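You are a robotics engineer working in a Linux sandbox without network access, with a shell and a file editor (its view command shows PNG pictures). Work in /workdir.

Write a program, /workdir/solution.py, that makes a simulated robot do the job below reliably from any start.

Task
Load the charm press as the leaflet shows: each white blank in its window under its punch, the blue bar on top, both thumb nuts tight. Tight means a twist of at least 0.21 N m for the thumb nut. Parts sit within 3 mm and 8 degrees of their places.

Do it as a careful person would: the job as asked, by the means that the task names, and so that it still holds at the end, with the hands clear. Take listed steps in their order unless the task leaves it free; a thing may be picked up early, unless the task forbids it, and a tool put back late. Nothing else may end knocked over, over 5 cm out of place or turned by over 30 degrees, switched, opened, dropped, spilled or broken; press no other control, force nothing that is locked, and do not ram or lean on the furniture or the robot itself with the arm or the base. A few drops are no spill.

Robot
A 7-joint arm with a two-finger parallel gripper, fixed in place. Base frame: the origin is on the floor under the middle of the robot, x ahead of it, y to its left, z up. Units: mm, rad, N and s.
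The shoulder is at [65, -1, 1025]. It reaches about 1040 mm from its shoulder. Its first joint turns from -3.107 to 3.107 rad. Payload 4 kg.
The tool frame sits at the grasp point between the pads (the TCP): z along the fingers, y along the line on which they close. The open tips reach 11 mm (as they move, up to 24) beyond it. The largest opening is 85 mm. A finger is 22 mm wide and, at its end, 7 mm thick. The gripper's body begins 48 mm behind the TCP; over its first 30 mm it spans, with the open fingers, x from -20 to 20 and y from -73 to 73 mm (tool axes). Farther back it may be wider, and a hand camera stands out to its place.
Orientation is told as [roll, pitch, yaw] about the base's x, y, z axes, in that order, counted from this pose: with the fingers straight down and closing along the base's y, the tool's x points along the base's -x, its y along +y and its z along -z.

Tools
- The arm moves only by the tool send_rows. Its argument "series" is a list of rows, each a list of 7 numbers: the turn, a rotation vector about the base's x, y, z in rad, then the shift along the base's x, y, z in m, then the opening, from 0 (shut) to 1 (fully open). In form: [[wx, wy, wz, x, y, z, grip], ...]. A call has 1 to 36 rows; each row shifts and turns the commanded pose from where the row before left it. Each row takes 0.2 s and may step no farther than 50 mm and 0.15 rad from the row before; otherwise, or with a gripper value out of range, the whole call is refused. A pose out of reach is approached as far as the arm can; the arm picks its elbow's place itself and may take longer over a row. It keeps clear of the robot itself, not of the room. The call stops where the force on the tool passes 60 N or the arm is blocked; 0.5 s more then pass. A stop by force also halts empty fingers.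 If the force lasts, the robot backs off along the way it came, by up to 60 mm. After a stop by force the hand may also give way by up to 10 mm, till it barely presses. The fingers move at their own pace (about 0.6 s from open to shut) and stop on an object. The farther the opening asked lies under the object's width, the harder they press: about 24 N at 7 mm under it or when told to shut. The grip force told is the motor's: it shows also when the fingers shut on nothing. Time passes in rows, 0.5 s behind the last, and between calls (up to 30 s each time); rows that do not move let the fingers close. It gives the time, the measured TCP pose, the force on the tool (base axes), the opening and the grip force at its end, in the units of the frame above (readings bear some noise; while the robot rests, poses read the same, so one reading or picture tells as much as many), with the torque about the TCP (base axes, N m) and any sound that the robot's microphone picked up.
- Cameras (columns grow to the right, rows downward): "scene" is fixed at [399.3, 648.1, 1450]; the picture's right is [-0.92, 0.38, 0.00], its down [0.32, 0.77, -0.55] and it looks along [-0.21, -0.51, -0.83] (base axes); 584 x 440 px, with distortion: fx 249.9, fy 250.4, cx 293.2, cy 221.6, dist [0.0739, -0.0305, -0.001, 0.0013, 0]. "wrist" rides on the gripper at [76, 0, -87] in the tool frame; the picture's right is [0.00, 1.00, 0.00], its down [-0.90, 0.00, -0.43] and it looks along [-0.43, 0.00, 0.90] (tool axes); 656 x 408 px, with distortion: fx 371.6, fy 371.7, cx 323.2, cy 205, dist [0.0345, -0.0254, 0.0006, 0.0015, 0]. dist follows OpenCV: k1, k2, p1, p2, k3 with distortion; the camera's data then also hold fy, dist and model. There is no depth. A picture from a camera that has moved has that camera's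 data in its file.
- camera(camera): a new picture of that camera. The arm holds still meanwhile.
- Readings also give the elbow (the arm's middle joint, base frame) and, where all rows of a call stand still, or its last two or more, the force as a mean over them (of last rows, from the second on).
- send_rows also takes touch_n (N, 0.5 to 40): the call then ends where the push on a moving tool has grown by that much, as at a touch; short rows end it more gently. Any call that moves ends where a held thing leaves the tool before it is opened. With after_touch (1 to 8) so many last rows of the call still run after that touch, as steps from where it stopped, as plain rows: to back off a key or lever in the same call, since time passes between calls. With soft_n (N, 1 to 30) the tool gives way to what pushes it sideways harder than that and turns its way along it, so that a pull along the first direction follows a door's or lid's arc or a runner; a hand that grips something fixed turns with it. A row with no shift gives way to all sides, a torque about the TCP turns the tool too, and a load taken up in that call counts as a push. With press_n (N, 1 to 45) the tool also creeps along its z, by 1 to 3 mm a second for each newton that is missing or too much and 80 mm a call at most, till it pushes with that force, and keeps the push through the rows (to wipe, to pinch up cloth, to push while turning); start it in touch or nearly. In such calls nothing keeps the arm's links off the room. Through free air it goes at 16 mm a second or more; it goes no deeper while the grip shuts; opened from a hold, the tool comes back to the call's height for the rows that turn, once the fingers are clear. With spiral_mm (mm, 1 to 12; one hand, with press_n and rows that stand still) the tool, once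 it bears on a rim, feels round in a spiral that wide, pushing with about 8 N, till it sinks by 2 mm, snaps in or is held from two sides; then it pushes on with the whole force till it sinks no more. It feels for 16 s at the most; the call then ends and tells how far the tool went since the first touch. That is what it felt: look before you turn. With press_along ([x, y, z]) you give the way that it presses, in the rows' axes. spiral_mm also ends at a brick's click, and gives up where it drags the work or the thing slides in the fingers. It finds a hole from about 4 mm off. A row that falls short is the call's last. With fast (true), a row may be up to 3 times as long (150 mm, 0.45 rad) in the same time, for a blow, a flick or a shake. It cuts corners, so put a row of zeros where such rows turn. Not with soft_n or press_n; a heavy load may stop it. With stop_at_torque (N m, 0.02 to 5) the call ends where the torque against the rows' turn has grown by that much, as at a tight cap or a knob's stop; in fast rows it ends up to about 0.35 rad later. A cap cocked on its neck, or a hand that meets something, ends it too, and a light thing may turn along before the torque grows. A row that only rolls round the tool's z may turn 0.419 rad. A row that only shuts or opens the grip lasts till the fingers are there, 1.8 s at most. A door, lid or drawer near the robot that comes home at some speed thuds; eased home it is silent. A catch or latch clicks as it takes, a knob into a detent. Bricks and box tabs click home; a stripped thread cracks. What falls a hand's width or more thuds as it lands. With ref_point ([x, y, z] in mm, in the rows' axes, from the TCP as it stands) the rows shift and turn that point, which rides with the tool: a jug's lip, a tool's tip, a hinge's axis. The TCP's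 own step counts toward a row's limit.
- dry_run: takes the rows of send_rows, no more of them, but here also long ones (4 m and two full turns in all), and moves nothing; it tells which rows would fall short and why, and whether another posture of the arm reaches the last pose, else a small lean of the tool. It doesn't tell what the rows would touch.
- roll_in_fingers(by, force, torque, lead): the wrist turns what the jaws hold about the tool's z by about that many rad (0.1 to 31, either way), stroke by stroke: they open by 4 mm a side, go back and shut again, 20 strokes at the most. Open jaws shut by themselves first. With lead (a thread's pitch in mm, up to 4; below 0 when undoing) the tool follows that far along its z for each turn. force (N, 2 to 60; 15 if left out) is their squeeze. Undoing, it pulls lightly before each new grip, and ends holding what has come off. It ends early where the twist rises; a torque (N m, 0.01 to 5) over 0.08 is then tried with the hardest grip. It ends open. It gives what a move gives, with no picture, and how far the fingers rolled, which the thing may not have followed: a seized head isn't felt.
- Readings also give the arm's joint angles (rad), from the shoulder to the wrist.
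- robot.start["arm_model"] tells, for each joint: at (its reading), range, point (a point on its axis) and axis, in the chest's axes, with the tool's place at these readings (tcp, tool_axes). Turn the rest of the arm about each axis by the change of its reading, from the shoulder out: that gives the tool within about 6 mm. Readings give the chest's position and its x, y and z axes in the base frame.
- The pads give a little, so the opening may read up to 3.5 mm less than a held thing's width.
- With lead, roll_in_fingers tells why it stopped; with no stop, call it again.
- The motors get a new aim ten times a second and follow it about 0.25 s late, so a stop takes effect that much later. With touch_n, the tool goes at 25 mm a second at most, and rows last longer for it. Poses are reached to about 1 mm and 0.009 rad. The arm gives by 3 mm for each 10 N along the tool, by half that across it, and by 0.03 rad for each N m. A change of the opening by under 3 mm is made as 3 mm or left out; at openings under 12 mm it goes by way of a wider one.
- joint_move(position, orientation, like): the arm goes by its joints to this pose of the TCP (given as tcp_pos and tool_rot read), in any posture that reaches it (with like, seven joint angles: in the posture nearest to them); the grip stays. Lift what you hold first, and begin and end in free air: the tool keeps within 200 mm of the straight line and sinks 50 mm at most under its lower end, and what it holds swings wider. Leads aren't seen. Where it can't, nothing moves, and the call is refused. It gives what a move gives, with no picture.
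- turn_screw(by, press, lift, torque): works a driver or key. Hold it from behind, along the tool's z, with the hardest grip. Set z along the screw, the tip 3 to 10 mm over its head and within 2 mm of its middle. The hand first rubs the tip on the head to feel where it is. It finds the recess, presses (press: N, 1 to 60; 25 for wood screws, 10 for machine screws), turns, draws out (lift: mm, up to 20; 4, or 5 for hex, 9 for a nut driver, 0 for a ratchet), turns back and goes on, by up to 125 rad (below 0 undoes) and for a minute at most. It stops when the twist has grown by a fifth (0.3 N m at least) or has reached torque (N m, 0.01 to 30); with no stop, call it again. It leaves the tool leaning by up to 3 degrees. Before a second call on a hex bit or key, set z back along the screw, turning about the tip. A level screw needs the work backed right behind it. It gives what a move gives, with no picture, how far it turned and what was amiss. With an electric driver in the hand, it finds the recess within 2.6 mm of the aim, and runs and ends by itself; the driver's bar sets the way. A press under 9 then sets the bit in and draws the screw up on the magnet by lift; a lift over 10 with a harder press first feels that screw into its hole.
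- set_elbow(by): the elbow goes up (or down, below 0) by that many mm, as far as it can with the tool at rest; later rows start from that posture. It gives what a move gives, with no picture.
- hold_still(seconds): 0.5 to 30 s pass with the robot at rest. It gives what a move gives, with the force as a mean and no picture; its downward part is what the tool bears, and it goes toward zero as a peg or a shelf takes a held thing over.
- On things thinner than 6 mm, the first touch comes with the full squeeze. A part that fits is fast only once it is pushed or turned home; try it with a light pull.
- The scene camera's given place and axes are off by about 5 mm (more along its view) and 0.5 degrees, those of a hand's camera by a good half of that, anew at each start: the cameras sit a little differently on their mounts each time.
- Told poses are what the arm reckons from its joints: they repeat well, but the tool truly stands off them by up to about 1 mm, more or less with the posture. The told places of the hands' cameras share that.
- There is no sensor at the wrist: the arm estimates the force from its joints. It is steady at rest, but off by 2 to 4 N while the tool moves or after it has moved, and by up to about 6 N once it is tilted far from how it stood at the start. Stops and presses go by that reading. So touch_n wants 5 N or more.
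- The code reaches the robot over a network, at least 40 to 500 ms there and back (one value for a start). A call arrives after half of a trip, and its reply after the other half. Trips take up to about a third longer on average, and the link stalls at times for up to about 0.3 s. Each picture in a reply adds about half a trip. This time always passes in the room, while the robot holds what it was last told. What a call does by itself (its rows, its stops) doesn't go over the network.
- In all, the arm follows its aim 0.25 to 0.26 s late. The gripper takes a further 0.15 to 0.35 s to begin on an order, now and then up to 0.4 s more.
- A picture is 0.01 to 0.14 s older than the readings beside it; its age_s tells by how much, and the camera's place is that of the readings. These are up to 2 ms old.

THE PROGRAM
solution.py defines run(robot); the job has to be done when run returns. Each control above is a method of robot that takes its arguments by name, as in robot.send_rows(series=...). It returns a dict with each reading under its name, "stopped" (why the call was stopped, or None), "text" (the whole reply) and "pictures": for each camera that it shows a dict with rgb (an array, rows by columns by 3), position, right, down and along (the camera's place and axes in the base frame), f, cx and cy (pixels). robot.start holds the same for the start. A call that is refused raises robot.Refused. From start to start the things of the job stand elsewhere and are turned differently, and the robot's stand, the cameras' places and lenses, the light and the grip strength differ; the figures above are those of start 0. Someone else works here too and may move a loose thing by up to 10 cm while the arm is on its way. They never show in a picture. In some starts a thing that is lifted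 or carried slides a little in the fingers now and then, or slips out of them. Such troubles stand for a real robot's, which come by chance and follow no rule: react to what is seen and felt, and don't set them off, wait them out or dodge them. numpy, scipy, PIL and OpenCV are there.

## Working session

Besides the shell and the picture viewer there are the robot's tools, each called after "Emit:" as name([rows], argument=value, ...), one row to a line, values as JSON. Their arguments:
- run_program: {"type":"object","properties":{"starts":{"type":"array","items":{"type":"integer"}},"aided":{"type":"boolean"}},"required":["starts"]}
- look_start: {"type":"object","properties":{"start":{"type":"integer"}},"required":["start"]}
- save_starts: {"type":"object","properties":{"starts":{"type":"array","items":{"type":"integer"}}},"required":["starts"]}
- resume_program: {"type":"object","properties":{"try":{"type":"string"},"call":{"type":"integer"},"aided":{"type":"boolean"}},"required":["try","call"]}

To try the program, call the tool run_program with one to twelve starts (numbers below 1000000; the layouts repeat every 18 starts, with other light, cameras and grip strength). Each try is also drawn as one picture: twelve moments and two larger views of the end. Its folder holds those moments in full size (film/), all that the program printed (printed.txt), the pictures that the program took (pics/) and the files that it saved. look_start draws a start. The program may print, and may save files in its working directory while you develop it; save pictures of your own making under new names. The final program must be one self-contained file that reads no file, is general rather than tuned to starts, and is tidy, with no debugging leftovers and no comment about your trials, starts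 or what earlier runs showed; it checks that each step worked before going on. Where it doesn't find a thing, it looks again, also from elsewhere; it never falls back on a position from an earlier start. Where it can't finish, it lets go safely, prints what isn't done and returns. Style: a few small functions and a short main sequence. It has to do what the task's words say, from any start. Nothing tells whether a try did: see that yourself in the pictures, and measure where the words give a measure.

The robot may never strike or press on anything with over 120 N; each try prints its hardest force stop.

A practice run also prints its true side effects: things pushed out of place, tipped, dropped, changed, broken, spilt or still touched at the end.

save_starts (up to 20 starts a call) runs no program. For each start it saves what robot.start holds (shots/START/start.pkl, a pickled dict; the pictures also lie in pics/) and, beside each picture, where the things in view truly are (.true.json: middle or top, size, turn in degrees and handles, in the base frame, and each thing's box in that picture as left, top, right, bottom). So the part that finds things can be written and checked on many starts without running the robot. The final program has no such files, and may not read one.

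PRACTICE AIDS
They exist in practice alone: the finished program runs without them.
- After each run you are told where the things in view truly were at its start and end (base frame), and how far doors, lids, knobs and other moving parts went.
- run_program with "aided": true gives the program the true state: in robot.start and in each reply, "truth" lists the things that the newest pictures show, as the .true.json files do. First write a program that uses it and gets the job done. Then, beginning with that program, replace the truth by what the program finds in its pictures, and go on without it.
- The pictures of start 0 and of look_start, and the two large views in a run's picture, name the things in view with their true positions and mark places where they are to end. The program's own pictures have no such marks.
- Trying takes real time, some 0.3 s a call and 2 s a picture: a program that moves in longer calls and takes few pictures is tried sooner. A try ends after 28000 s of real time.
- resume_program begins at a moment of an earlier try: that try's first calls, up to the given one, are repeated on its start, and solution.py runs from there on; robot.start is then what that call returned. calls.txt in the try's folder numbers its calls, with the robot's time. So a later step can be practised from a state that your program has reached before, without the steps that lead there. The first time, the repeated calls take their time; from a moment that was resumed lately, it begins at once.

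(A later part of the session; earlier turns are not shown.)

```bash
cd /workdir/dev; ls; cat build.sh; wc -l p*.py; cat p1_vision.py
```

```text
O.pkl
b1.py
b2.py
build.sh
c1.py
c2.py
c3.py
c4.py
c5.py
col.py
collect.py
dbg.py
e1.py
f1.py
k1.py
k2.py
k3.py
k4.py
k5.py
k6.py
k7.py
keep_015.py
l1.py
l2.py
l3.py
l4.py
lib.py
m1.py
m2.py
main.py
p1_old.py
p1_vision.py
p2_arm.py
p3_bench.py
p4_steps.py
seat2.pkl
show.py
t1.py
t2.py
t3.py
t3r.py
t4.py
t5.py
t6.py
t7.py
t8.py
v018
vision.py
x1.py
x15.npy
x2.py
x3.py
x4.py
y1.py
y2.py
cd /workdir/dev; cat p1_vision.py p2_arm.py p3_bench.py p4_steps.py > main.py
if [ "$1" = clean ]; then cp main.py ../solution.py; else cat main.py dbg.py $1 > ../solution.py; fi
python3 -c "exec(open('/workdir/solution.py').read())"
  403 p1_old.py
  440 p1_vision.py
  134 p2_arm.py
  266 p3_bench.py
  267 p4_steps.py
 1510 total
"""Load the charm press: pad, die plate, blanks, punches, clamp bar and two thumb nuts.

Lengths are in mm, angles in rad. A pose is a 4 x 4 matrix; a part's origin is the middle of its
underside, its x runs from the heart's end of the press to the star's end.
"""
from collections import Counter, namedtuple

import cv2
import numpy as np
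from numpy import pi
from numpy.linalg import inv, norm
from scipy.optimize import least_squares
from scipy.spatial.transform import Rotation


# ---------------------------------------------------------------- geometry

def pose_of(shift=(0, 0, 0), turn=(0, 0, 0)):
    pose = np.eye(4)
    pose[:3, :3], pose[:3, 3] = Rotation.from_rotvec(turn).as_matrix(), shift
    return pose


def flat(x=0, y=0, z=0, yaw=0):
    return pose_of((x, y, z), (0, 0, yaw))


def apply(pose, points):
    return np.asarray(points, float) @ pose[:3, :3].T + pose[:3, 3]


def yaw_of(pose):
    return np.arctan2(pose[1, 0], pose[0, 0])


def turn_between(one, other):
    return Rotation.from_matrix(one[:3, :3].T @ other[:3, :3]).magnitude()


def alike(one, other, distance):
    """Whether two poses are turned much the same way and lie within this distance, as seen from above."""
    return norm(one[:2, 3] - other[:2, 3]) < distance and turn_between(one, other) < 0.25


def wrap(angle, period=2 * pi):
    return (angle + period / 2) % period - period / 2


def lifted(points, z):
    return np.c_[points, np.broadcast_to(z, len(points))]


def box(length, width, x=0, y=0):
    return np.array([(1, 1), (-1, 1), (-1, -1), (1, -1)]) * (length / 2, width / 2) + (x, y)


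def ring(radii, x=0, y=0):
    """A polygon with corners at these radii, evenly spread, the first one on the y axis."""
    angle = np.arange(len(radii)) * 2 * pi / len(radii)
    return np.c_[-np.sin(angle), np.cos(angle)] * np.array(radii)[:, None] + (x, y)


def mirrored(half, x=0):
    half = np.array(half, float)
    return np.r_[half, half[-2:0:-1] * (-1, 1)] + (x, 0)


def five_fold(half_arm):
    arm = lifted(mirrored(half_arm), 0)
    return np.concatenate([apply(flat(yaw=k * 2 * pi / 5), arm)[:, :2] for k in range(5)])


def along_edge(polygon, step):
    """Evenly spread points on a counter-clockwise polygon, and their outward normals."""
    sides = np.roll(polygon, -1, 0) - polygon
    lengths = norm(sides, axis=1)
    ends = np.cumsum(lengths)
    count = max(int(ends[-1] / step), 24)
    way = (np.arange(count) + 0.5) * ends[-1] / count
    side = np.searchsorted(ends, way)
    tangent = sides[side] / lengths[side, None]
    return polygon[side] + tangent * (way - ends[side] + lengths[side])[:, None], tangent[:, ::-1] * (1, -1)


class Shape:
    """A prism with rounded edges and through holes. It looks the same after a turn by `period`."""

    def __init__(self, outline, height, colour=None, rounding=0.0, holes=(), period=2 * pi):
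        self.outline, self.height, self.colour, self.rounding, self.period = outline, height, colour, rounding, period
        self.radius = norm(outline, axis=1).max()
        self.long = self.radius > 50
        edges = [along_edge(outline, 3 if self.long else 1.5)]
        edges += [(p, -n) for p, n in (along_edge(hole, 2) for hole in holes)]
        self.rim, self.normals = (np.concatenate(e) for e in zip(*edges))
        self.outer = np.arange(len(self.rim)) < len(edges[0][0])
        self.reach = int(self.radius) + 30
        solid = self.drawn([outline], 0.5, 4 * self.reach)
        outside, inside = (cv2.distanceTransform(area, cv2.DIST_L2, 5) for area in (1 - solid, solid))
        self.gaps = (outside - inside) / 2

    @staticmethod
    def drawn(polygons, scale, size):
        corners = [np.int32((p / scale + size // 2) * 16) for p in polygons]
        return cv2.fillPoly(np.zeros((size + 1, size + 1), np.uint8), corners, 1, shift=4)

    def gap(self, points):
        """How far points in the shape's own frame lie outside its outline (told up to 30 mm)."""
        cell = np.clip(np.rint((points[..., :2] + self.reach) * 2).astype(int), 0, 4 * self.reach)
        return np.minimum(self.gaps[cell[..., 1], cell[..., 0]], 30)

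    def on_rounding(self, angle, z):
        """The rim's points at this angle up the rounding whose middle lies at height z."""
        radius = self.rounding * self.outer
        return lifted(self.rim - self.normals * (radius * (1 - np.cos(angle)))[:, None], z + radius * np.sin(angle))

    def edges(self, eye):
        """The edge points seen from eye (own frame), their normals, and which are not mere creases."""
        away = ((self.rim - eye[:2]) * self.normals).sum(1)
        facing, slant = self.outer & (away < 0), np.arctan2(away, eye[2] - self.height / 2)
        top = self.on_rounding(np.where(facing, pi / 4, slant), self.height - np.where(self.outer, self.rounding, 0.4))
        foot = self.on_rounding(slant, self.rounding)
        climb = (eye - foot) / (eye[2] - foot[:, 2:])
        hidden = np.any([self.gap(foot + climb * self.height * k) < -0.5 for k in (0.3, 0.6, 1)], axis=0)
        shown = facing & ~hidden
        normals = lifted(np.r_[self.normals, self.normals[shown]], 0)
        return np.r_[top, foot[shown]], normals, np.r_[~facing, shown[shown]]


# ---------------------------------------------------------------- the kit

HEART = mirrored([(0, -17), (2.7, -16.1), (7, -12.2), (12.1, -7.1), (16.4, -2.4), (19.2, 2.4), (20.1, 7.6),
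                  (19.1, 11.6), (16.5, 14.8), (13.9, 16.5), (11.3, 16.9), (7.8, 16.3), (4.5, 14.4), (1.7, 11),
                  (0, 9.8)])
BEAR = mirrored([(0, -18.2), (7.5, -17.4), (11.8, -16.2), (17.2, -13.6), (20.5, -9.3), (22.4, -3.2), (22, 0.1),
                 (20.6, 5.4), (22.4, 11), (21.4, 15.3), (18.9, 17.5), (15.5, 18.3), (11.9, 16.9), (9.1, 12.7),
                 (5.2, 13.1), (0, 13.8)])
STAR = five_fold([(6.7, 9.3), (4.8, 11.8), (2.9, 15.6), (1.5, 18.5), (0, 19.8)])
WINDOWS = [
    mirrored([(0, -18.7), (9.4, -11.2), (18.5, -1.2), (20.6, 9), (14, 16.6), (5.6, 15.2), (0, 9.7)], -50.7),
    mirrored([(0, -17.4), (10.1, -16.3), (19.2, -11.3), (22.9, -2.1), (21.4, 5.8), (23.1, 10.9), (21.3, 17.4),
              (15.9, 20.1), (11, 17.6), (8.7, 14.5), (0, 14.9)]),
    ring([21, 12] * 5, 50.7)]
STUD_X = 88.7
STUD_HOLES = [ring([6.4] * 24, -STUD_X), ring([7.9] * 24, STUD_X)]

BASE = Shape(box(220, 90), 12, "green", 1.8, period=pi)
SHAPES = {
    "anvil pad": Shape(box(148, 48), 12, "black", 1.9, period=pi),
    "die plate": Shape(box(207.7, 51.7), 14, "white", 0.2, WINDOWS + STUD_HOLES),
    "star blank": Shape(STAR, 9, "white", 0.9, period=2 * pi / 5),
    "bear blank": Shape(BEAR, 9, "white", 0.8),
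    "heart blank": Shape(HEART, 9, "white", 0.8),
    "star punch": Shape(STAR, 22, "yellow", 1.0, period=2 * pi / 5),
    "bear punch": Shape(BEAR, 22, "red", 0.9),
    "heart punch": Shape(HEART, 22, "pink", 0.7),
    "clamp bar": Shape(box(208, 32), 12, "blue", 1.1, STUD_HOLES),
    "thumb nut": Shape(ring([14.35] * 36), 14, "brass", 0.3, [ring([4.2] * 24)], period=pi / 18),
}

BASE_TOP, POST_TOP = 12, 82.5
POSTS = [(Shape(ring([7.3] * 24), POST_TOP), flat(STUD_X)), (Shape(ring([5.8] * 24), POST_TOP), flat(-STUD_X))]
FRAME = POSTS + [(Shape(box(220, 90), BASE_TOP), flat()), (Shape(box(262, 26), 7), flat())]

# Where the parts are put, in the frame of the press and in the leaflet's order; the nuts on the start of their threads.
SEATS = [
    ("anvil pad", flat(z=12)),
    ("die plate", flat(z=24)),
    ("star blank", flat(50.7, 0, 24)), ("bear blank", flat(0, 1.1, 24)), ("heart blank", flat(-50.7, -0.7, 24)),
    ("bear punch", flat(0, 1.1, 33)), ("star punch", flat(50.7, 0, 33)), ("heart punch", flat(-50.7, -0.7, 33)),
    ("clamp bar", flat(z=55)),
    ("thumb nut", flat(STUD_X, 0, 74)), ("thumb nut", flat(-STUD_X, 0, 74)),
]

# Colours as ranges against the wood next to them: paler, yellower, brighter (log ratios).
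COLOURS = {
    "white": ((0.15, 0.5), (-0.09, 0.09), (-0.55, 9)),
    "black": ((0.15, 0.5), (-0.12, 0.1), (-9, -0.1)),
    "green": ((0.22, 0.75), (0.07, 0.5), (-9, 0)),
    "blue": ((0.62, 9), (0.05, 0.6), (-9, 9)),
    "pink": ((0.05, 0.5), (-0.75, -0.15), (-0.85, 9)),
    "red": ((-0.6, 0.3), (-9, -0.55), (-9, -0.15)),
    "yellow": ((-9, -0.42), (0.14, 9), (-9, 9)),
    "brass": ((-0.7, 0.2), (0.08, 0.4), (-9, 9)),
}


# ---------------------------------------------------------------- pictures

MOUNT = pose_of((76.27, 0, -85.83), (-0.3490, -0.3490, 1.5427))  # the hand camera in the tool frame


def tip_reach(width):
    """How far the fingertips reach beyond the TCP at this opening."""
    return np.sqrt(56.8 ** 2 - (width / 2 - 5.5) ** 2) - 32.1


def sample(image, pixels):
    grid = np.float32(pixels).reshape(len(pixels), -1, 2)
    values = cv2.remap(image, grid, None, cv2.INTER_LINEAR)
    return values.reshape(pixels.shape[:-1] + image.shape[2:])


class View:
    """One picture with its camera; `free` marks the pixels that nothing known hides."""

    def __init__(self, picture):
        self.image = cv2.GaussianBlur(np.float32(picture["rgb"]), (0, 0), 0.6)
        self.focus, self.middle = np.array([picture["f"], picture["fy"]]), np.array([picture["cx"], picture["cy"]])
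        self.dist = np.array(picture["dist"], float)
        axes = np.array([picture["right"], picture["down"], picture["along"]], float).T
        self.camera = pose_of(picture["position"], Rotation.from_matrix(axes).as_rotvec())
        self.tool = self.camera @ inv(MOUNT)
        self.free = np.pad(np.ones(np.array(self.image.shape[:2]) - 6, np.float32), 3)
        red, green, blue = np.log(cv2.GaussianBlur(self.image, (0, 0), 0.8) + 4).transpose(2, 0, 1)
        red, blue = red - green, blue - green
        self.tones = np.dstack([0.88 * blue - 0.48 * red, -0.88 * red - 0.48 * blue, green])

    def project(self, points):
        local = (points - self.camera[:3, 3]) @ self.camera[:3, :3]
        x, y = np.moveaxis(np.clip(local[..., :2] / np.maximum(local[..., 2:], 1), -1.6, 1.6), -1, 0)
        k1, k2, p1, p2, k3 = self.dist
        r2 = x * x + y * y
        gain = 1 + r2 * (k1 + r2 * (k2 + r2 * k3))
        bent = np.stack([x * gain + 2 * p1 * x * y + p2 * (r2 + 2 * x * x),
                         y * gain + 2 * p2 * x * y + p1 * (r2 + 2 * y * y)], -1)
        return bent * self.focus + self.middle

    def shows(self, shape, pose):
        return sample(self.free, self.project(apply(pose, lifted(shape.rim, shape.height)))).mean() > 0.7

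    def hide(self, points):
        hull = cv2.convexHull(np.int32(self.project(points)))
        cv2.fillConvexPoly(self.free, hull, 0)
        cv2.polylines(self.free, [hull], True, 0, 5)

    def hide_shape(self, shape, pose):
        self.hide(apply(pose, np.r_[lifted(shape.outline, 0), lifted(shape.outline, shape.height)]))

    def hide_fingers(self, width):
        for side in (-1, 1):
            for half, inner, outer, front, back in ((11, 0, 7.5, 0, 45), (9, 5, 17, 7, 45), (20, 2, 24, 40, 60),
                                                    (16, 15, 75, 42, 70)):
                self.hide(apply(self.tool, [(x, side * (width / 2 + y), tip_reach(width) - z)
                                            for x in (-half, half) for y in (inner, outer) for z in (front, back)]))

    def balance(self, wood):
        """Count the tones from those of the wood nearby."""
        plain = np.float32((np.abs(self.tones - wood) < (0.14, 0.08, 0.8)).all(2)) * self.free
        layers = cv2.resize(np.dstack([(self.tones - wood) * plain[..., None], plain]), None, fx=0.125, fy=0.125,
                            interpolation=cv2.INTER_AREA)
        layers = cv2.resize(cv2.GaussianBlur(layers, (0, 0), 6), plain.shape[::-1])
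        self.tones = self.tones - wood - layers[..., :3] / (layers[..., 3:] + 0.01)

    def votes(self, colour):
        """Per pixel: 1 in this colour, -1 in another, 0 where hidden."""
        low, high = np.array(COLOURS[colour]).T
        return np.float32(2 * ((self.tones > low) & (self.tones < high)).all(2) - 1) * self.free

    def snap(self, pose, points, tangents, radius, masked=True):
        """The image edges within radius pixels of these model points: place, direction across, weight."""
        pixels = self.project(apply(pose, points))
        along = self.project(apply(pose, points + tangents * 0.5)) - pixels
        along /= norm(along, axis=1, keepdims=True) + 1e-9
        across = along[:, ::-1] * (1, -1)
        steps = np.arange(-radius - 1, radius + 1.1, 0.5)
        line = pixels[:, None] + steps[:, None] * across[:, None]
        profile = sum(sample(self.image, line + k * along[:, None]) for k in (-1, 0, 1)) / 3
        slope = norm(profile[:, 2:] - profile[:, :-2], axis=2)
        if masked:
            slope *= sample(self.free, line[:, 1:-1]) > 0.99
        before, here, after, steps = slope[:, :-2], slope[:, 1:-1], slope[:, 2:], steps[2:-2]
        peaks = here * (here >= before) * (here >= after) * (before * after > 0)
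        best = np.arange(len(points)), np.argmax(peaks * np.exp(-(steps / radius) ** 2), axis=1)
        bend = np.minimum(before[best] - 2 * here[best] + after[best], -1e-6)
        offset = steps[best[1]] + np.clip(0.25 * (before[best] - after[best]) / bend, -0.25, 0.25)
        return pixels + across * offset[:, None], across, np.clip((peaks[best] - 3) / 8, 0, 1)

    def shape_edges(self, shape, pose):
        """The shape's edge points that show in this picture (own frame), their tangents, and which are sharp."""
        points, normals, sharp = shape.edges(apply(inv(pose), self.camera[:3, 3]))
        shown = sample(self.free, self.project(apply(pose, points))) > 0.99
        return points[shown], np.cross((0, 0, 1), normals[shown]), sharp[shown]


def misfit(view, points, target):
    pixels, across, weight = target
    return ((view.project(points) - pixels) * across).sum(1) * weight


def tamed(errors, radius):
    """Errors in pixels, with the far ones counting less."""
    return np.sign(errors) * radius / 4 * np.sqrt(np.log1p((4 * errors / radius) ** 2))


def fit(view, shape, pose, slack=(5, 5, 0, 0, 0, 0.2), radii=(5, 3, 2, 2)):
    """Pull a pose onto the picture's edges. Returns it with the share of its edges that are there."""
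    middle, values = flat(z=shape.height / 2), np.zeros(6)

    def moved(change):
        return pose @ middle @ pose_of(*np.split(change * slack, 2)) @ inv(middle)

    for radius in radii:
        points, tangents, sharp = view.shape_edges(shape, moved(values))
        if sharp.sum() < 20:
            return pose, 0.0
        target = view.snap(moved(values), points, tangents, radius)
        values = least_squares(lambda v: np.r_[tamed(misfit(view, apply(moved(v), points), target), radius), v],
                               values, max_nfev=8).x
    error = misfit(view, apply(moved(values), points), (*target[:2], 1))
    return moved(values), float(np.mean(target[2] * np.exp(-(error / 1.3) ** 2)))


def contrast(view, votes, shape, pose, shifts):
    """How well the colour's border follows the shape's outline at this pose, for each shift (base frame)."""
    points, normals, sharp = shape.edges(apply(inv(pose), view.camera[:3, 3]))
    inner, outer = (sample(votes, view.project(apply(pose, (points + normals * way)[sharp]) + shifts[:, None]))
                    for way in (-1.5, 1.5))
    return (inner - outer).mean(1) / 2


def ends_shown(view, shape, pose):
    """How well the colour's border follows those edges that lie across the shape (0.5 if none is in view)."""
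    points, tangents, sharp = view.shape_edges(shape, pose)
    votes, weights, normals = view.votes(shape.colour), sharp * tangents[:, 1] ** 2, np.cross(tangents, (0, 0, 1))
    inner, outer = (sample(votes, view.project(apply(pose, points + normals * way))) for way in (-4, 4))
    return (weights @ (inner - outer) / 2 + 1) / (weights.sum() + 2)


def colour_peaks(view, votes, shape, table, count):
    """The flat poses at which the colour best fills the shape and leaves its surroundings bare."""
    scale, size = 2.5, 2 * int(shape.radius / 2.5 + 5)
    eye, look = view.camera[:3, 3], view.camera[:3, 2]
    middle = eye + look * (table - eye[2]) / look[2]
    steps = np.arange(-1, 1, scale / (eye[2] - table)) * (eye[2] - table)
    grid = np.dstack(np.broadcast_arrays(middle[0] + steps, middle[1] + steps[:, None], table + shape.height * 0.6))
    plan = sample(votes, view.project(grid))
    yaws = np.arange(0, min(shape.period, pi), pi / (45 if shape.long else 4))
    scores = []
    for yaw in yaws:
        solid = shape.drawn([apply(flat(yaw=yaw), lifted(shape.outline, 0))[:, :2]], scale, size)
        border = cv2.dilate(solid, cv2.getStructuringElement(cv2.MORPH_ELLIPSE, (9, 9))) - solid
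        pattern = solid / solid.sum() - border / border.sum()
        scores.append(cv2.filter2D(plan, -1, pattern, borderType=cv2.BORDER_CONSTANT))
    best, turn = np.max(scores, 0), np.argmax(scores, 0)
    for _ in range(count):
        row, column = np.unravel_index(best.argmax(), best.shape)
        if best[row, column] < 0.6:
            return
        yield flat(*grid[row, column, :2], table, yaws[turn[row, column]])
        cv2.circle(best, (int(column), int(row)), int(0.8 * shape.radius / scale) + 3, 0, -1)


def search(view, shape, table, count=4):
    """The places where the shape lies on the table in this picture, as (score, pose), best first."""
    votes, found = view.votes(shape.colour), []
    shifts = lifted(np.mgrid[-6:6.1:1.5, -6:6.1:1.5].reshape(2, -1).T, 0)
    for seed in colour_peaks(view, votes, shape, table, count):
        options = []
        for half in np.arange(0, shape.period, pi) if shape.long else [0]:
            turns = half + np.arange(-0.06, 0.07, 0.02) if shape.long else np.arange(0, shape.period, pi / 24)
            scores = np.array([contrast(view, votes, shape, seed @ flat(yaw=turn), shifts) for turn in turns])
            turn, shift = np.unravel_index(scores.argmax(), scores.shape)
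            pose, support = fit(view, shape, flat(*shifts[shift]) @ seed @ flat(yaw=turns[turn]), radii=(3, 2, 2))
            options.append((support * max(contrast(view, votes, shape, pose, np.zeros((1, 3)))[0], 0) ** 0.5, pose))
        found.append(max(options, key=lambda option: option[0]))
    return sorted(found, key=lambda option: -option[0])


# ---------------------------------------------------------------- calibration

def finger_edges(width):
    """Points, tangents and outward normals on the fingers' outlines as the hand camera sees them (tool frame)."""
    edges = []
    for side in (-1, 1):
        y, z = side * (width / 2 - 0.8), tip_reach(width) - 1.6
        for start, end, normal in (((8, y, z), (-7, y, z), (0, -side, 0)),
                                   ((-9.5, y, z - 5), (-9.5, y, z - 22), (0, -side, 0)),
                                   ((9.6, y + side * 2, z), (9.6, y + side * 5.5, z), (1, 0, 0))):
            tangent = np.subtract(end, start) / norm(np.subtract(end, start))
            edges += [(point, tangent, normal) for point in np.linspace(start, end, 8)]
    return np.array(edges).transpose(1, 0, 2)


def rough_seat(views, width):
    """The shift of the camera at which the fingers' outlines part dark from bright."""
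    view, (points, _, normals) = views[0], finger_edges(width)
    light = np.log(np.median([view.image.mean(2) for view in views], 0) + 4)
    shifts = np.mgrid[-14:15, -14:15, -26:27:2].reshape(3, -1).T
    moves = shifts @ view.camera[:3, :3].T
    inner, outer = (sample(light, view.project(apply(view.tool, points + normals * way) - moves[:, None]))
                    for way in (-1, 1))
    return shifts[np.clip(outer - inner, -0.5, 0.5).sum(1).argmax()]


def calibrate(views, width, seat, base, height_slack):
    """Fit the camera's true seat and the press's pose to the outlines of the press and of the fingers."""
    slack = np.array([3, 3, 5, 0.01, 0.01, 0.01, 50, 50, height_slack, 0.2])
    fingers, finger_tangents, _ = finger_edges(width)

    def settle(values):
        change = values * slack
        shifted = seat @ pose_of(change[:3], change[3:6])
        for view in views:
            view.camera = view.tool @ MOUNT @ shifted
        return shifted, base @ flat(*change[6:])

    def misfits(values):
        press = settle(values)[1]
        errors = [misfit(view, apply(press if on_press else view.tool, points), target)
                  for view, on_press, points, target in terms]
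        return np.r_[values, tamed(np.concatenate(errors), radius)]

    values = np.zeros(10)
    for radius in (16, 12, 10, 6, 4, 3, 2, 2):
        press, terms = settle(values)[1], []
        for view in views:
            on_fingers = view.snap(view.tool, fingers, finger_tangents, min(radius, 6), masked=False)
            terms.append((view, False, fingers, on_fingers))
            points, tangents, sharp = view.shape_edges(BASE, press)
            used = sharp | (radius <= 3)
            if used.sum() > 40:
                terms.append((view, True, points[used], view.snap(press, points[used], tangents[used], radius)))
        values = least_squares(misfits, values, max_nfev=10).x
    return settle(values)


def posts_shown(view, press):
    """How well the picture shows the outlines of the two posts, given this pose of the press."""
    total = 0.0
    for post, pose in POSTS:
        eye = apply(inv(press @ pose), view.camera[:3, 3])
        if norm(eye[:2]) > 60:
            side = np.cross((0, 0, 1), eye) * post.radius / norm(eye[:2])
            points = np.array([way * side + (0, 0, z) for way in (-1, 1) for z in range(20, 60, 2)])
            pixels, across, weight = view.snap(press @ pose, points, np.array([0, 0, 1]), 3)
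            error = misfit(view, apply(press @ pose, points), (pixels, across, 1)).reshape(2, -1)
            total += (weight.reshape(2, -1).min(0) * np.exp(-(np.diff(error, axis=0)[0] / 1.5) ** 2)).sum()
    return total
```

```bash
cd /workdir/dev; cat p2_arm.py p3_bench.py
```

```text
# ---------------------------------------------------------------- the arm

DOWN = np.diag([-1.0, 1, -1, 1])  # the tool's axes when it points straight down
SHOULDER, WRIST, STRETCH = np.array([60, 0, 1025]), 309.5, 724
OPEN, SHUT_TIPS = 85, 24


class Trouble(Exception):
    """A step did not work."""


class Slip(Trouble):
    """What was held has left the fingers."""


def persist(step, *arguments):
    """Carry out a step, starting it over when something goes wrong."""
    for _ in range(5):
        try:
            return step(*arguments)
        except Trouble as trouble:
            print(f"Trying again, as {trouble}.")
    return step(*arguments)


def raised(pose, by):
    return flat(z=by) @ pose


def heading(tool):
    return np.arctan2(tool[1, 3] - SHOULDER[1], tool[0, 3] - SHOULDER[0])


def lean_and_yaw(tool):
    axis = np.cross(tool[:3, 2], (0, 0, 1))
    lean = axis * np.arcsin(norm(axis)) / (norm(axis) + 1e-9)
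    return lean, yaw_of(pose_of(turn=-lean) @ tool @ DOWN)


def wrist_turn(tool):
    """How far the last joint stands from the middle of its range."""
    return wrap(lean_and_yaw(tool)[1] - heading(tool) + pi)


def lean_needed(tool):
    """The least turn about the fingertips (tool axes) that brings this pose within the arm's reach."""
    way, hand = apply(inv(tool), SHOULDER) - (0, 0, SHUT_TIPS), WRIST + SHUT_TIPS
    most = np.arccos(np.clip((way @ way + hand ** 2 - STRETCH ** 2) / (2 * hand * norm(way)), -1, 1))
    axis = np.cross((0, 0, -1), way)
    return axis / norm(axis) * max(np.arctan2(norm(axis), -way[2]) - most, 0)


def about_tips(turn):
    return flat(z=SHUT_TIPS) @ pose_of(turn=turn) @ flat(z=-SHUT_TIPS)


def leaned(tool):
    return tool @ about_tips(lean_needed(tool))


class Arm:
    """The arm and its gripper; keeps track of the tool's pose."""

    def __init__(self, robot):
        self.robot, self.opening, self.held_width = robot, OPEN, 0
        self.note(robot.start)

    def track(self, tool):
        """Take this as the tool's pose; its yaw counts the way the wrist is wound."""
        wound = heading(tool) - pi + self.reading["joint angles"][6]
        self.tool, self.yaw = tool, wound + wrap(lean_and_yaw(tool)[1] - wound)

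    def note(self, reading):
        self.reading, self.width = reading, reading["width"]
        self.track(pose_of(reading["tcp_pos"], Rotation.from_euler("xyz", reading["tool_rot"]).as_rotvec()) @ DOWN)

    def unwind(self, tool):
        """Go by the joints to this place, with the wrist in the middle of its range."""
        turn = float(heading(tool))
        self.note(self.robot.joint_move(position=tool[:3, 3].tolist(), orientation=[0, 0, pi],
                                        like=[turn, 0.4, 0, 1.5, 0, 1.2, -turn]))

    def send(self, rows, **options):
        """Send rows of turn and shift; tell whether they ran to their end."""
        for first in range(0, len(rows), 36):
            series = [[*map(float, row), self.opening / OPEN] for row in rows[first:first + 36]]
            self.note(self.robot.send_rows(series=series, **options))
            if self.held_width and self.width < self.held_width / 2:
                self.held_width = 0
                raise Slip("the part slipped out of the fingers")
            if self.reading["stopped"]:
                return False
        return True

    def rows_to(self, goal, step):
        """Rows that go straight to the pose, evenly by `step` mm or else with a soft start and end."""
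        (lean, _), (goal_lean, _) = lean_and_yaw(self.tool), lean_and_yaw(goal)
        spin = heading(goal) - pi + wrist_turn(goal) - self.yaw
        spin = wrap(spin) if abs(wrap(spin)) < 0.3 and abs(wrist_turn(goal)) > 2.8 else spin
        shift, turn = goal[:3, 3] - self.tool[:3, 3], abs(spin) + norm(goal_lean - lean)
        shares = np.linspace(0, 1, int(max(norm(shift) / (step or 30), turn / 0.09)) + 2)
        shares = shares if step else np.r_[shares * shares * (3 - 2 * shares), 1]
        turns = (Rotation.from_rotvec(lean + np.outer(shares, goal_lean - lean))
                 * Rotation.from_rotvec(np.outer(self.yaw + shares * spin, (0, 0, 1))))
        return np.c_[(turns[1:] * turns[:-1].inv()).as_rotvec(), np.outer(np.diff(shares), shift / 1000)]

    def move(self, goal):
        """Go to the pose through free air."""
        for _ in range(3):
            if not self.send(self.rows_to(goal, None)):
                raise Trouble("the arm was stopped on its way")
            if norm(self.tool[:3, 3] - goal[:3, 3]) < 2.5 and turn_between(self.tool, goal) < 0.04:
                return self.track(goal)
        raise Trouble("the arm does not reach where it has to go")

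    def creep(self, goal, step, **options):
        """Go slowly toward the pose; tell whether nothing was met."""
        return self.send(self.rows_to(goal, step), **options)

    def press(self, force, **options):
        """Push straight down with this force."""
        self.send(np.zeros((5, 6)), press_n=force, press_along=[0, 0, -1], **options)

    def rise(self, height):
        """Go straight up to this height, if below it."""
        if self.tool[2, 3] < height - 1:
            self.move(leaned(raised(self.tool, height - self.tool[2, 3])))

    def grip(self, opening):
        self.opening, self.held_width, tool = min(opening, OPEN), 0, self.tool
        self.send(np.zeros((1, 6)))
        self.track(tool)


# ---------------------------------------------------------------- the bench

Sighting = namedtuple("Sighting", "score name pose view")
TRAVEL = 138  # the TCP's height over the table on its ways


def camera_over(x, y, z, distance, yaw=pi, tilt=0.0):
    """The tool pose at which the hand camera looks at this point; a tilt of 0.44 looks straight down."""
    tool = flat(x, y, z, yaw) @ pose_of(turn=(0, tilt, 0)) @ DOWN
    return leaned(tool @ flat(*-apply(MOUNT, (0, 0, distance))))


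def green_spot(picture):
    """Roughly where the scene camera sees the largest green patch within the arm's reach."""
    view, rgb = View(picture), picture["rgb"].astype(float) + 1
    green = np.float32((rgb[..., 1] > 1.08 * rgb[..., 0]) & (rgb[..., 1] > 0.95 * rgb[..., 2]) & (rgb[..., 1] > 25))
    grid = np.dstack(np.broadcast_arrays(*np.mgrid[400:760:4, -400:400:4], 745))
    share = cv2.GaussianBlur(sample(green, view.project(grid)), (0, 0), 12)
    return grid[np.unravel_index(share.argmax(), share.shape)]


def gap_between(points, things):
    """How far these points (base frame) keep off the things, given as (shape, pose)."""
    gaps = [30.0]
    for shape, pose in things:
        if norm(points[:, :2] - pose[:2, 3], axis=1).min() < shape.radius + 15:
            local = apply(inv(pose), points)
            gaps.append(np.maximum(shape.gap(local), 1.5 * (local[:, 2] - shape.height)).min())
    return min(gaps)


def footprint(shape, pose):
    return apply(pose, lifted(np.r_[shape.rim[shape.outer], [(0, 0)]], 0))


class Bench:
    """What the hand camera has found: the press, the parts in it and the parts still loose."""

    def __init__(self, arm):
        self.arm, self.camera_seat, self.wood, self.grasp = arm, np.eye(4), None, None
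        self.wanted, self.loose, self.placed, self.tried = Counter(name for name, _ in SEATS), [], [], []
        self.press = flat(*green_spot(arm.robot.start["pictures"]["scene"])) @ flat(z=-BASE_TOP)

    @property
    def table(self):
        return self.press[2, 3]

    def fixed(self):
        """The press and the parts in it, as (shape, pose)."""
        frame = [(shape, self.press @ pose) for shape, pose in FRAME]
        return frame + [(SHAPES[name], pose) for name, pose in self.placed]

    def around(self, part=None):
        """All that stands on the table but this part."""
        return self.fixed() + [(SHAPES[other.name], other.pose) for other in self.loose if other is not part]

    def go(self, tool):
        """Go to a pose in free air, over the top of everything."""
        arm, height = self.arm, self.table + TRAVEL
        if norm(tool[:2, 3] - arm.tool[:2, 3]) > 25 or abs(wrap(lean_and_yaw(tool)[1] - arm.yaw)) > 0.25:
            arm.rise(height)
            if tool[2, 3] < height - 1:
                arm.move(leaned(raised(tool, height - tool[2, 3])))
        arm.move(leaned(tool))

    def corrected(self, view):
        view.camera = view.tool @ MOUNT @ self.camera_seat
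        view.hide_fingers(self.arm.width)
        view.balance(self.wood)
        return view

    def picture(self, tool=None):
        if tool is not None:
            self.go(tool)
        view = View(self.arm.robot.camera(camera="wrist")["pictures"]["wrist"])
        self.arm.track(view.tool)
        return view if self.wood is None else self.corrected(view)

    def lookouts(self):
        """Poses from which to look over the table: four in a row, and the same again from two other sides."""
        x, y = self.press[:2, 3]
        return [camera_over(x + shift, y + dy, self.table, 380, yaw, 0.44)
                for shift, yaw, order in ((-15, pi, 1), (-75, pi - 0.7, -1), (-35, pi + 0.7, 1))
                for dy in (310, 90, -130, -350)[::order]]

    def spot_press(self):
        """Look over the table till the press shows, with a first guess at the camera's seat. Returns the pictures."""
        self.wood, lookouts = None, self.lookouts()
        views = [self.picture(tool) for tool in lookouts[:4]]
        self.wood = np.median(np.concatenate([view.tones[:250].reshape(-1, 3) for view in views]), 0)
        self.camera_seat = pose_of(rough_seat(views, self.arm.width))
        views = [self.corrected(view) for view in views]
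        found = [option for view in views for option in search(view, BASE, self.table, 2)]
        for tool in lookouts[4:]:
            found = found or search(self.picture(tool), BASE, self.table, 2)
        if not found:
            raise Trouble("the press is not to be seen")
        self.press = max(found, key=lambda option: option[0])[1]
        return views

    def find_press(self):
        """Find the press, calibrate the camera on it, feel its height, and note the loose parts."""
        arm = self.arm
        arm.rise(self.table + TRAVEL)
        arm.unwind(flat(self.press[0, 3] - 130, self.press[1, 3], self.table + 315))
        arm.grip(OPEN)
        views, width = self.spot_press(), arm.width
        views += [self.picture(camera_over(*self.press[:3, 3] + (0, 0, 10), distance, yaw))
                  for yaw, distance in ((-pi / 2, 290), (pi, 230), (pi / 2, 290))]
        seat, self.press = calibrate(views, width, self.camera_seat, self.press, 50)
        height = min(self.feel(self.press @ flat(x, 0, BASE_TOP)) for x in (0, 10)) - BASE_TOP
        if abs(height - self.table) > 5:
            raise Trouble("the press is not felt where it is seen")
        self.press[2, 3] = height
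        self.camera_seat, press = calibrate(views, width, seat, self.press, 0)
        self.press = max((press, press @ flat(yaw=pi)), key=lambda pose: sum(posts_shown(view, pose) for view in views))
        for view in views:
            self.update(view)

    def sideways(self, pose):
        """The yaw, near the present one, at which the camera stands out beside the tool as seen from the shoulder."""
        return heading(pose) - np.copysign(pi / 2, wrist_turn(self.arm.tool))

    def offside(self, points):
        """How far the points lie before or behind the press."""
        return np.abs(apply(inv(self.press), points)[..., 1]).max()

    def feel(self, top, yaw=None):
        """Touch a surface with the shut fingertips; returns its height, or minus infinity if there is none."""
        arm, tool = self.arm, flat(*top[:3, 3], self.sideways(top) if yaw is None else yaw) @ flat(z=SHUT_TIPS) @ DOWN
        arm.opening = 0
        self.go(raised(tool, self.table + TRAVEL - tool[2, 3]))
        missed = all(arm.creep(leaned(raised(tool, height)), step, touch_n=force)
                     for height, step, force in ((7, 5, 9), (-7, 1.5, 6)))
        return -np.inf if missed else arm.tool[2, 3] - SHUT_TIPS

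    def update(self, view):
        """Take in where the picture shows loose parts; what it should show and does not, fades."""
        options = []
        for part in self.loose:
            shape = SHAPES[part.name]
            if view.shows(shape, part.pose):
                aloft = part.pose[2, 3] > self.table + 5
                pose, support = fit(view, shape, part.pose, (5, 5, aloft, 0.05 * aloft, 0.05 * aloft, 0.2))
                options += [part._replace(score=0.6 * part.score), Sighting(0.6 * support, part.name, pose, view)]
            else:
                options.append(part)
        options += [Sighting(score, name, pose, view) for name in +self.wanted
                    for score, pose in search(view, SHAPES[name], self.table)]
        self.loose = []
        for part in sorted(options, key=lambda option: -option.score):
            spare = sum(other.name == part.name for other in self.loose) < self.wanted[part.name]
            if part.score > 0.3 and spare and gap_between(footprint(SHAPES[part.name], part.pose), self.around()) > -8:
                self.loose.append(part)

    def sighting(self, name):
        """The loose part of this name that is nearest to the hand, or None."""
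        return min((part for part in self.loose if part.name == name), default=None,
                   key=lambda part: norm(part.pose[:2, 3] - self.arm.tool[:2, 3]))

    def locate(self, name):
        """Where the part lies; looks over the table from several sides while it is not known."""
        lookouts = self.lookouts()
        for tool in [min(lookouts[:4], key=lambda tool: norm(tool[:2, 3] - self.arm.tool[:2, 3]))] + lookouts:
            if self.sighting(name):
                break
            self.arm.opening = OPEN
            self.update(self.picture(tool))
        if not self.sighting(name):
            raise Trouble(f"the {name} is not to be seen")
        return self.sighting(name)


# ---------------------------------------------------------------- grasps

Grasp = namedtuple("Grasp", "cost hold width opening turn tool")

# Ways to take each kind of part, the best first: the turn of the jaws, and the spot gripped.
WAYS = {
    "anvil": [(half, (x * np.cos(half), 0)) for x in (-31, -20, -5) for half in (0, pi)],
    "die": [(half, (x * np.cos(half), 0)) for x in (-32, -45, -20) for half in (0, pi)],
    "star": [(k * pi / 5, (0, 0)) for k in range(10)],
    "bear": [(pi / 2, (0, 3)), (-pi / 2, (0, 3)), (0, (0, 0)), (pi, (0, 0))],
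    "heart": [(k * pi / 4, (0, 0)) for k in (1, 3, 5, 7, 0, 4)],
    "thumb": [(k * pi / 8, (0, 0)) for k in range(16)],
}
WAYS["clamp"] = WAYS["die"]
# How far over a part's underside the fingertips may end, the best first.
TIP_HEIGHTS = {"pad": (2.5,), "plate": (2.5,), "bar": (2.5,), "blank": (3.8,), "punch": (8, 14), "nut": (3,)}


def holds(name):
    """The tool poses (in the part's frame) that can hold it, with their rank and the width gripped."""
    shape, (kind, sort) = SHAPES[name], name.split()
    for rank, (turn, spot) in enumerate(WAYS[kind]):
        jaws = flat(*spot, 0, turn)
        rim = apply(inv(jaws), lifted(shape.rim[shape.outer], 0))
        across = rim[np.abs(rim[:, 0]) <= 11, 1]
        width = np.ptp(across)
        for level, height in enumerate(TIP_HEIGHTS[sort]):
            hold = jaws @ flat(0, across.min() + width / 2, height + tip_reach(width)) @ DOWN
            yield (0 if kind in ("star", "thumb") else rank // 2 * 0.8) + 3 * level, hold, width


def finger_points(*widths):
    """Points on the fingers (tool frame) at these openings."""
    return np.array([(x, side * (width / 2 + thickness * share), tip_reach(width) - back)
                     for width in widths for side in (-1, 1) for x in (-11, -4, 4, 11) for share in (0, 0.5, 1)
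                     for back, thickness in ((0, 7.5), (7, 12), (16, 17), (35, 25))])


def seating(bench, name, seat, hold, width):
    """The cheapest of the equal turns at which the part can be seated from this hold: (cost, turn)."""
    tall = [thing for thing in bench.fixed() if thing[0].height > 20]
    fingers, options = finger_points(width + 8), [(np.inf, 0)]
    for turn in np.arange(0, 2 * pi - 0.01, SHAPES[name].period):
        tool = bench.press @ seat @ flat(yaw=turn) @ hold
        gap = gap_between(apply(tool, fingers), tall)
        if gap > 2 and abs(wrist_turn(tool)) < 2.6:
            options.append((0.5 * abs(wrist_turn(tool)) - 0.3 * min(gap, 8), turn))
    return min(options)


def grasps(bench, name, seat):
    """The grasps with which the part can be seated, wherever it lies."""
    options = []
    for rank, hold, width in holds(name):
        cost, turn = seating(bench, name, seat, hold, width)
        if cost < np.inf:
            options += [Grasp(rank + cost + extra, hold, width, width + 2 * margin, turn, None)
                        for margin, extra in ((8, 0), (4, 2.5))]
    return options


def best_grasp(bench, options, part, pose, room=1.5):
    """The best grasp of the part at this pose that the arm reaches and the fingers have room for, or None."""
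    rated, others = [], bench.around(part)
    for grasp in options:
        tool = pose @ grasp.hold
        lean = lean_needed(raised(tool, 10))
        if norm(lean) < (0.11 if SHAPES[part.name].long else 0.02) and abs(wrist_turn(tool)) < 2.7:
            tool = raised(tool @ about_tips(lean), np.abs(lean) @ (grasp.width / 2, 11, 0))
            gap = gap_between(apply(tool, finger_points(grasp.opening, grasp.width)), others)
            tries = sum(alike(tool, other, 6) for other in bench.tried)
            cost = (grasp.cost + 0.3 * abs(wrist_turn(tool)) - 0.6 * min(gap, 7) + 30 * norm(lean) + 0.7 * tries ** 2
                    + 0.1 * max(bench.offside((tool @ MOUNT)[:3, 3]) - 170, 0))
            if gap > room:
                rated.append(grasp._replace(cost=cost, hold=inv(pose) @ tool, tool=tool))
    return min(rated, key=lambda grasp: grasp.cost, default=None)


def way_out(bench, options, part):
    """The shortest slide over the table after which the part can be grasped."""
    outline, others = footprint(SHAPES[part.name], part.pose), bench.around(part)
    least, farthest = min(gap_between(outline, others) - 0.5, 3), max(bench.offside(outline) + 1, 150)
    ways = [np.array([np.cos(turn), np.sin(turn), 0]) for turn in np.arange(16) * pi / 8]
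    for length in range(8, 160, 8):
        ways = [way for way in ways if gap_between(outline + way * length, others) > least
                and bench.offside(outline + way * length) < farthest]
        for way in ways:
            if all(best_grasp(bench, options, part, flat(*way * (length - short)) @ part.pose, room)
                   for short, room in ((0, 5), (8, 1.5))):
                return way * length
    raise Trouble(f"the fingers have no room at the {part.name}")
```

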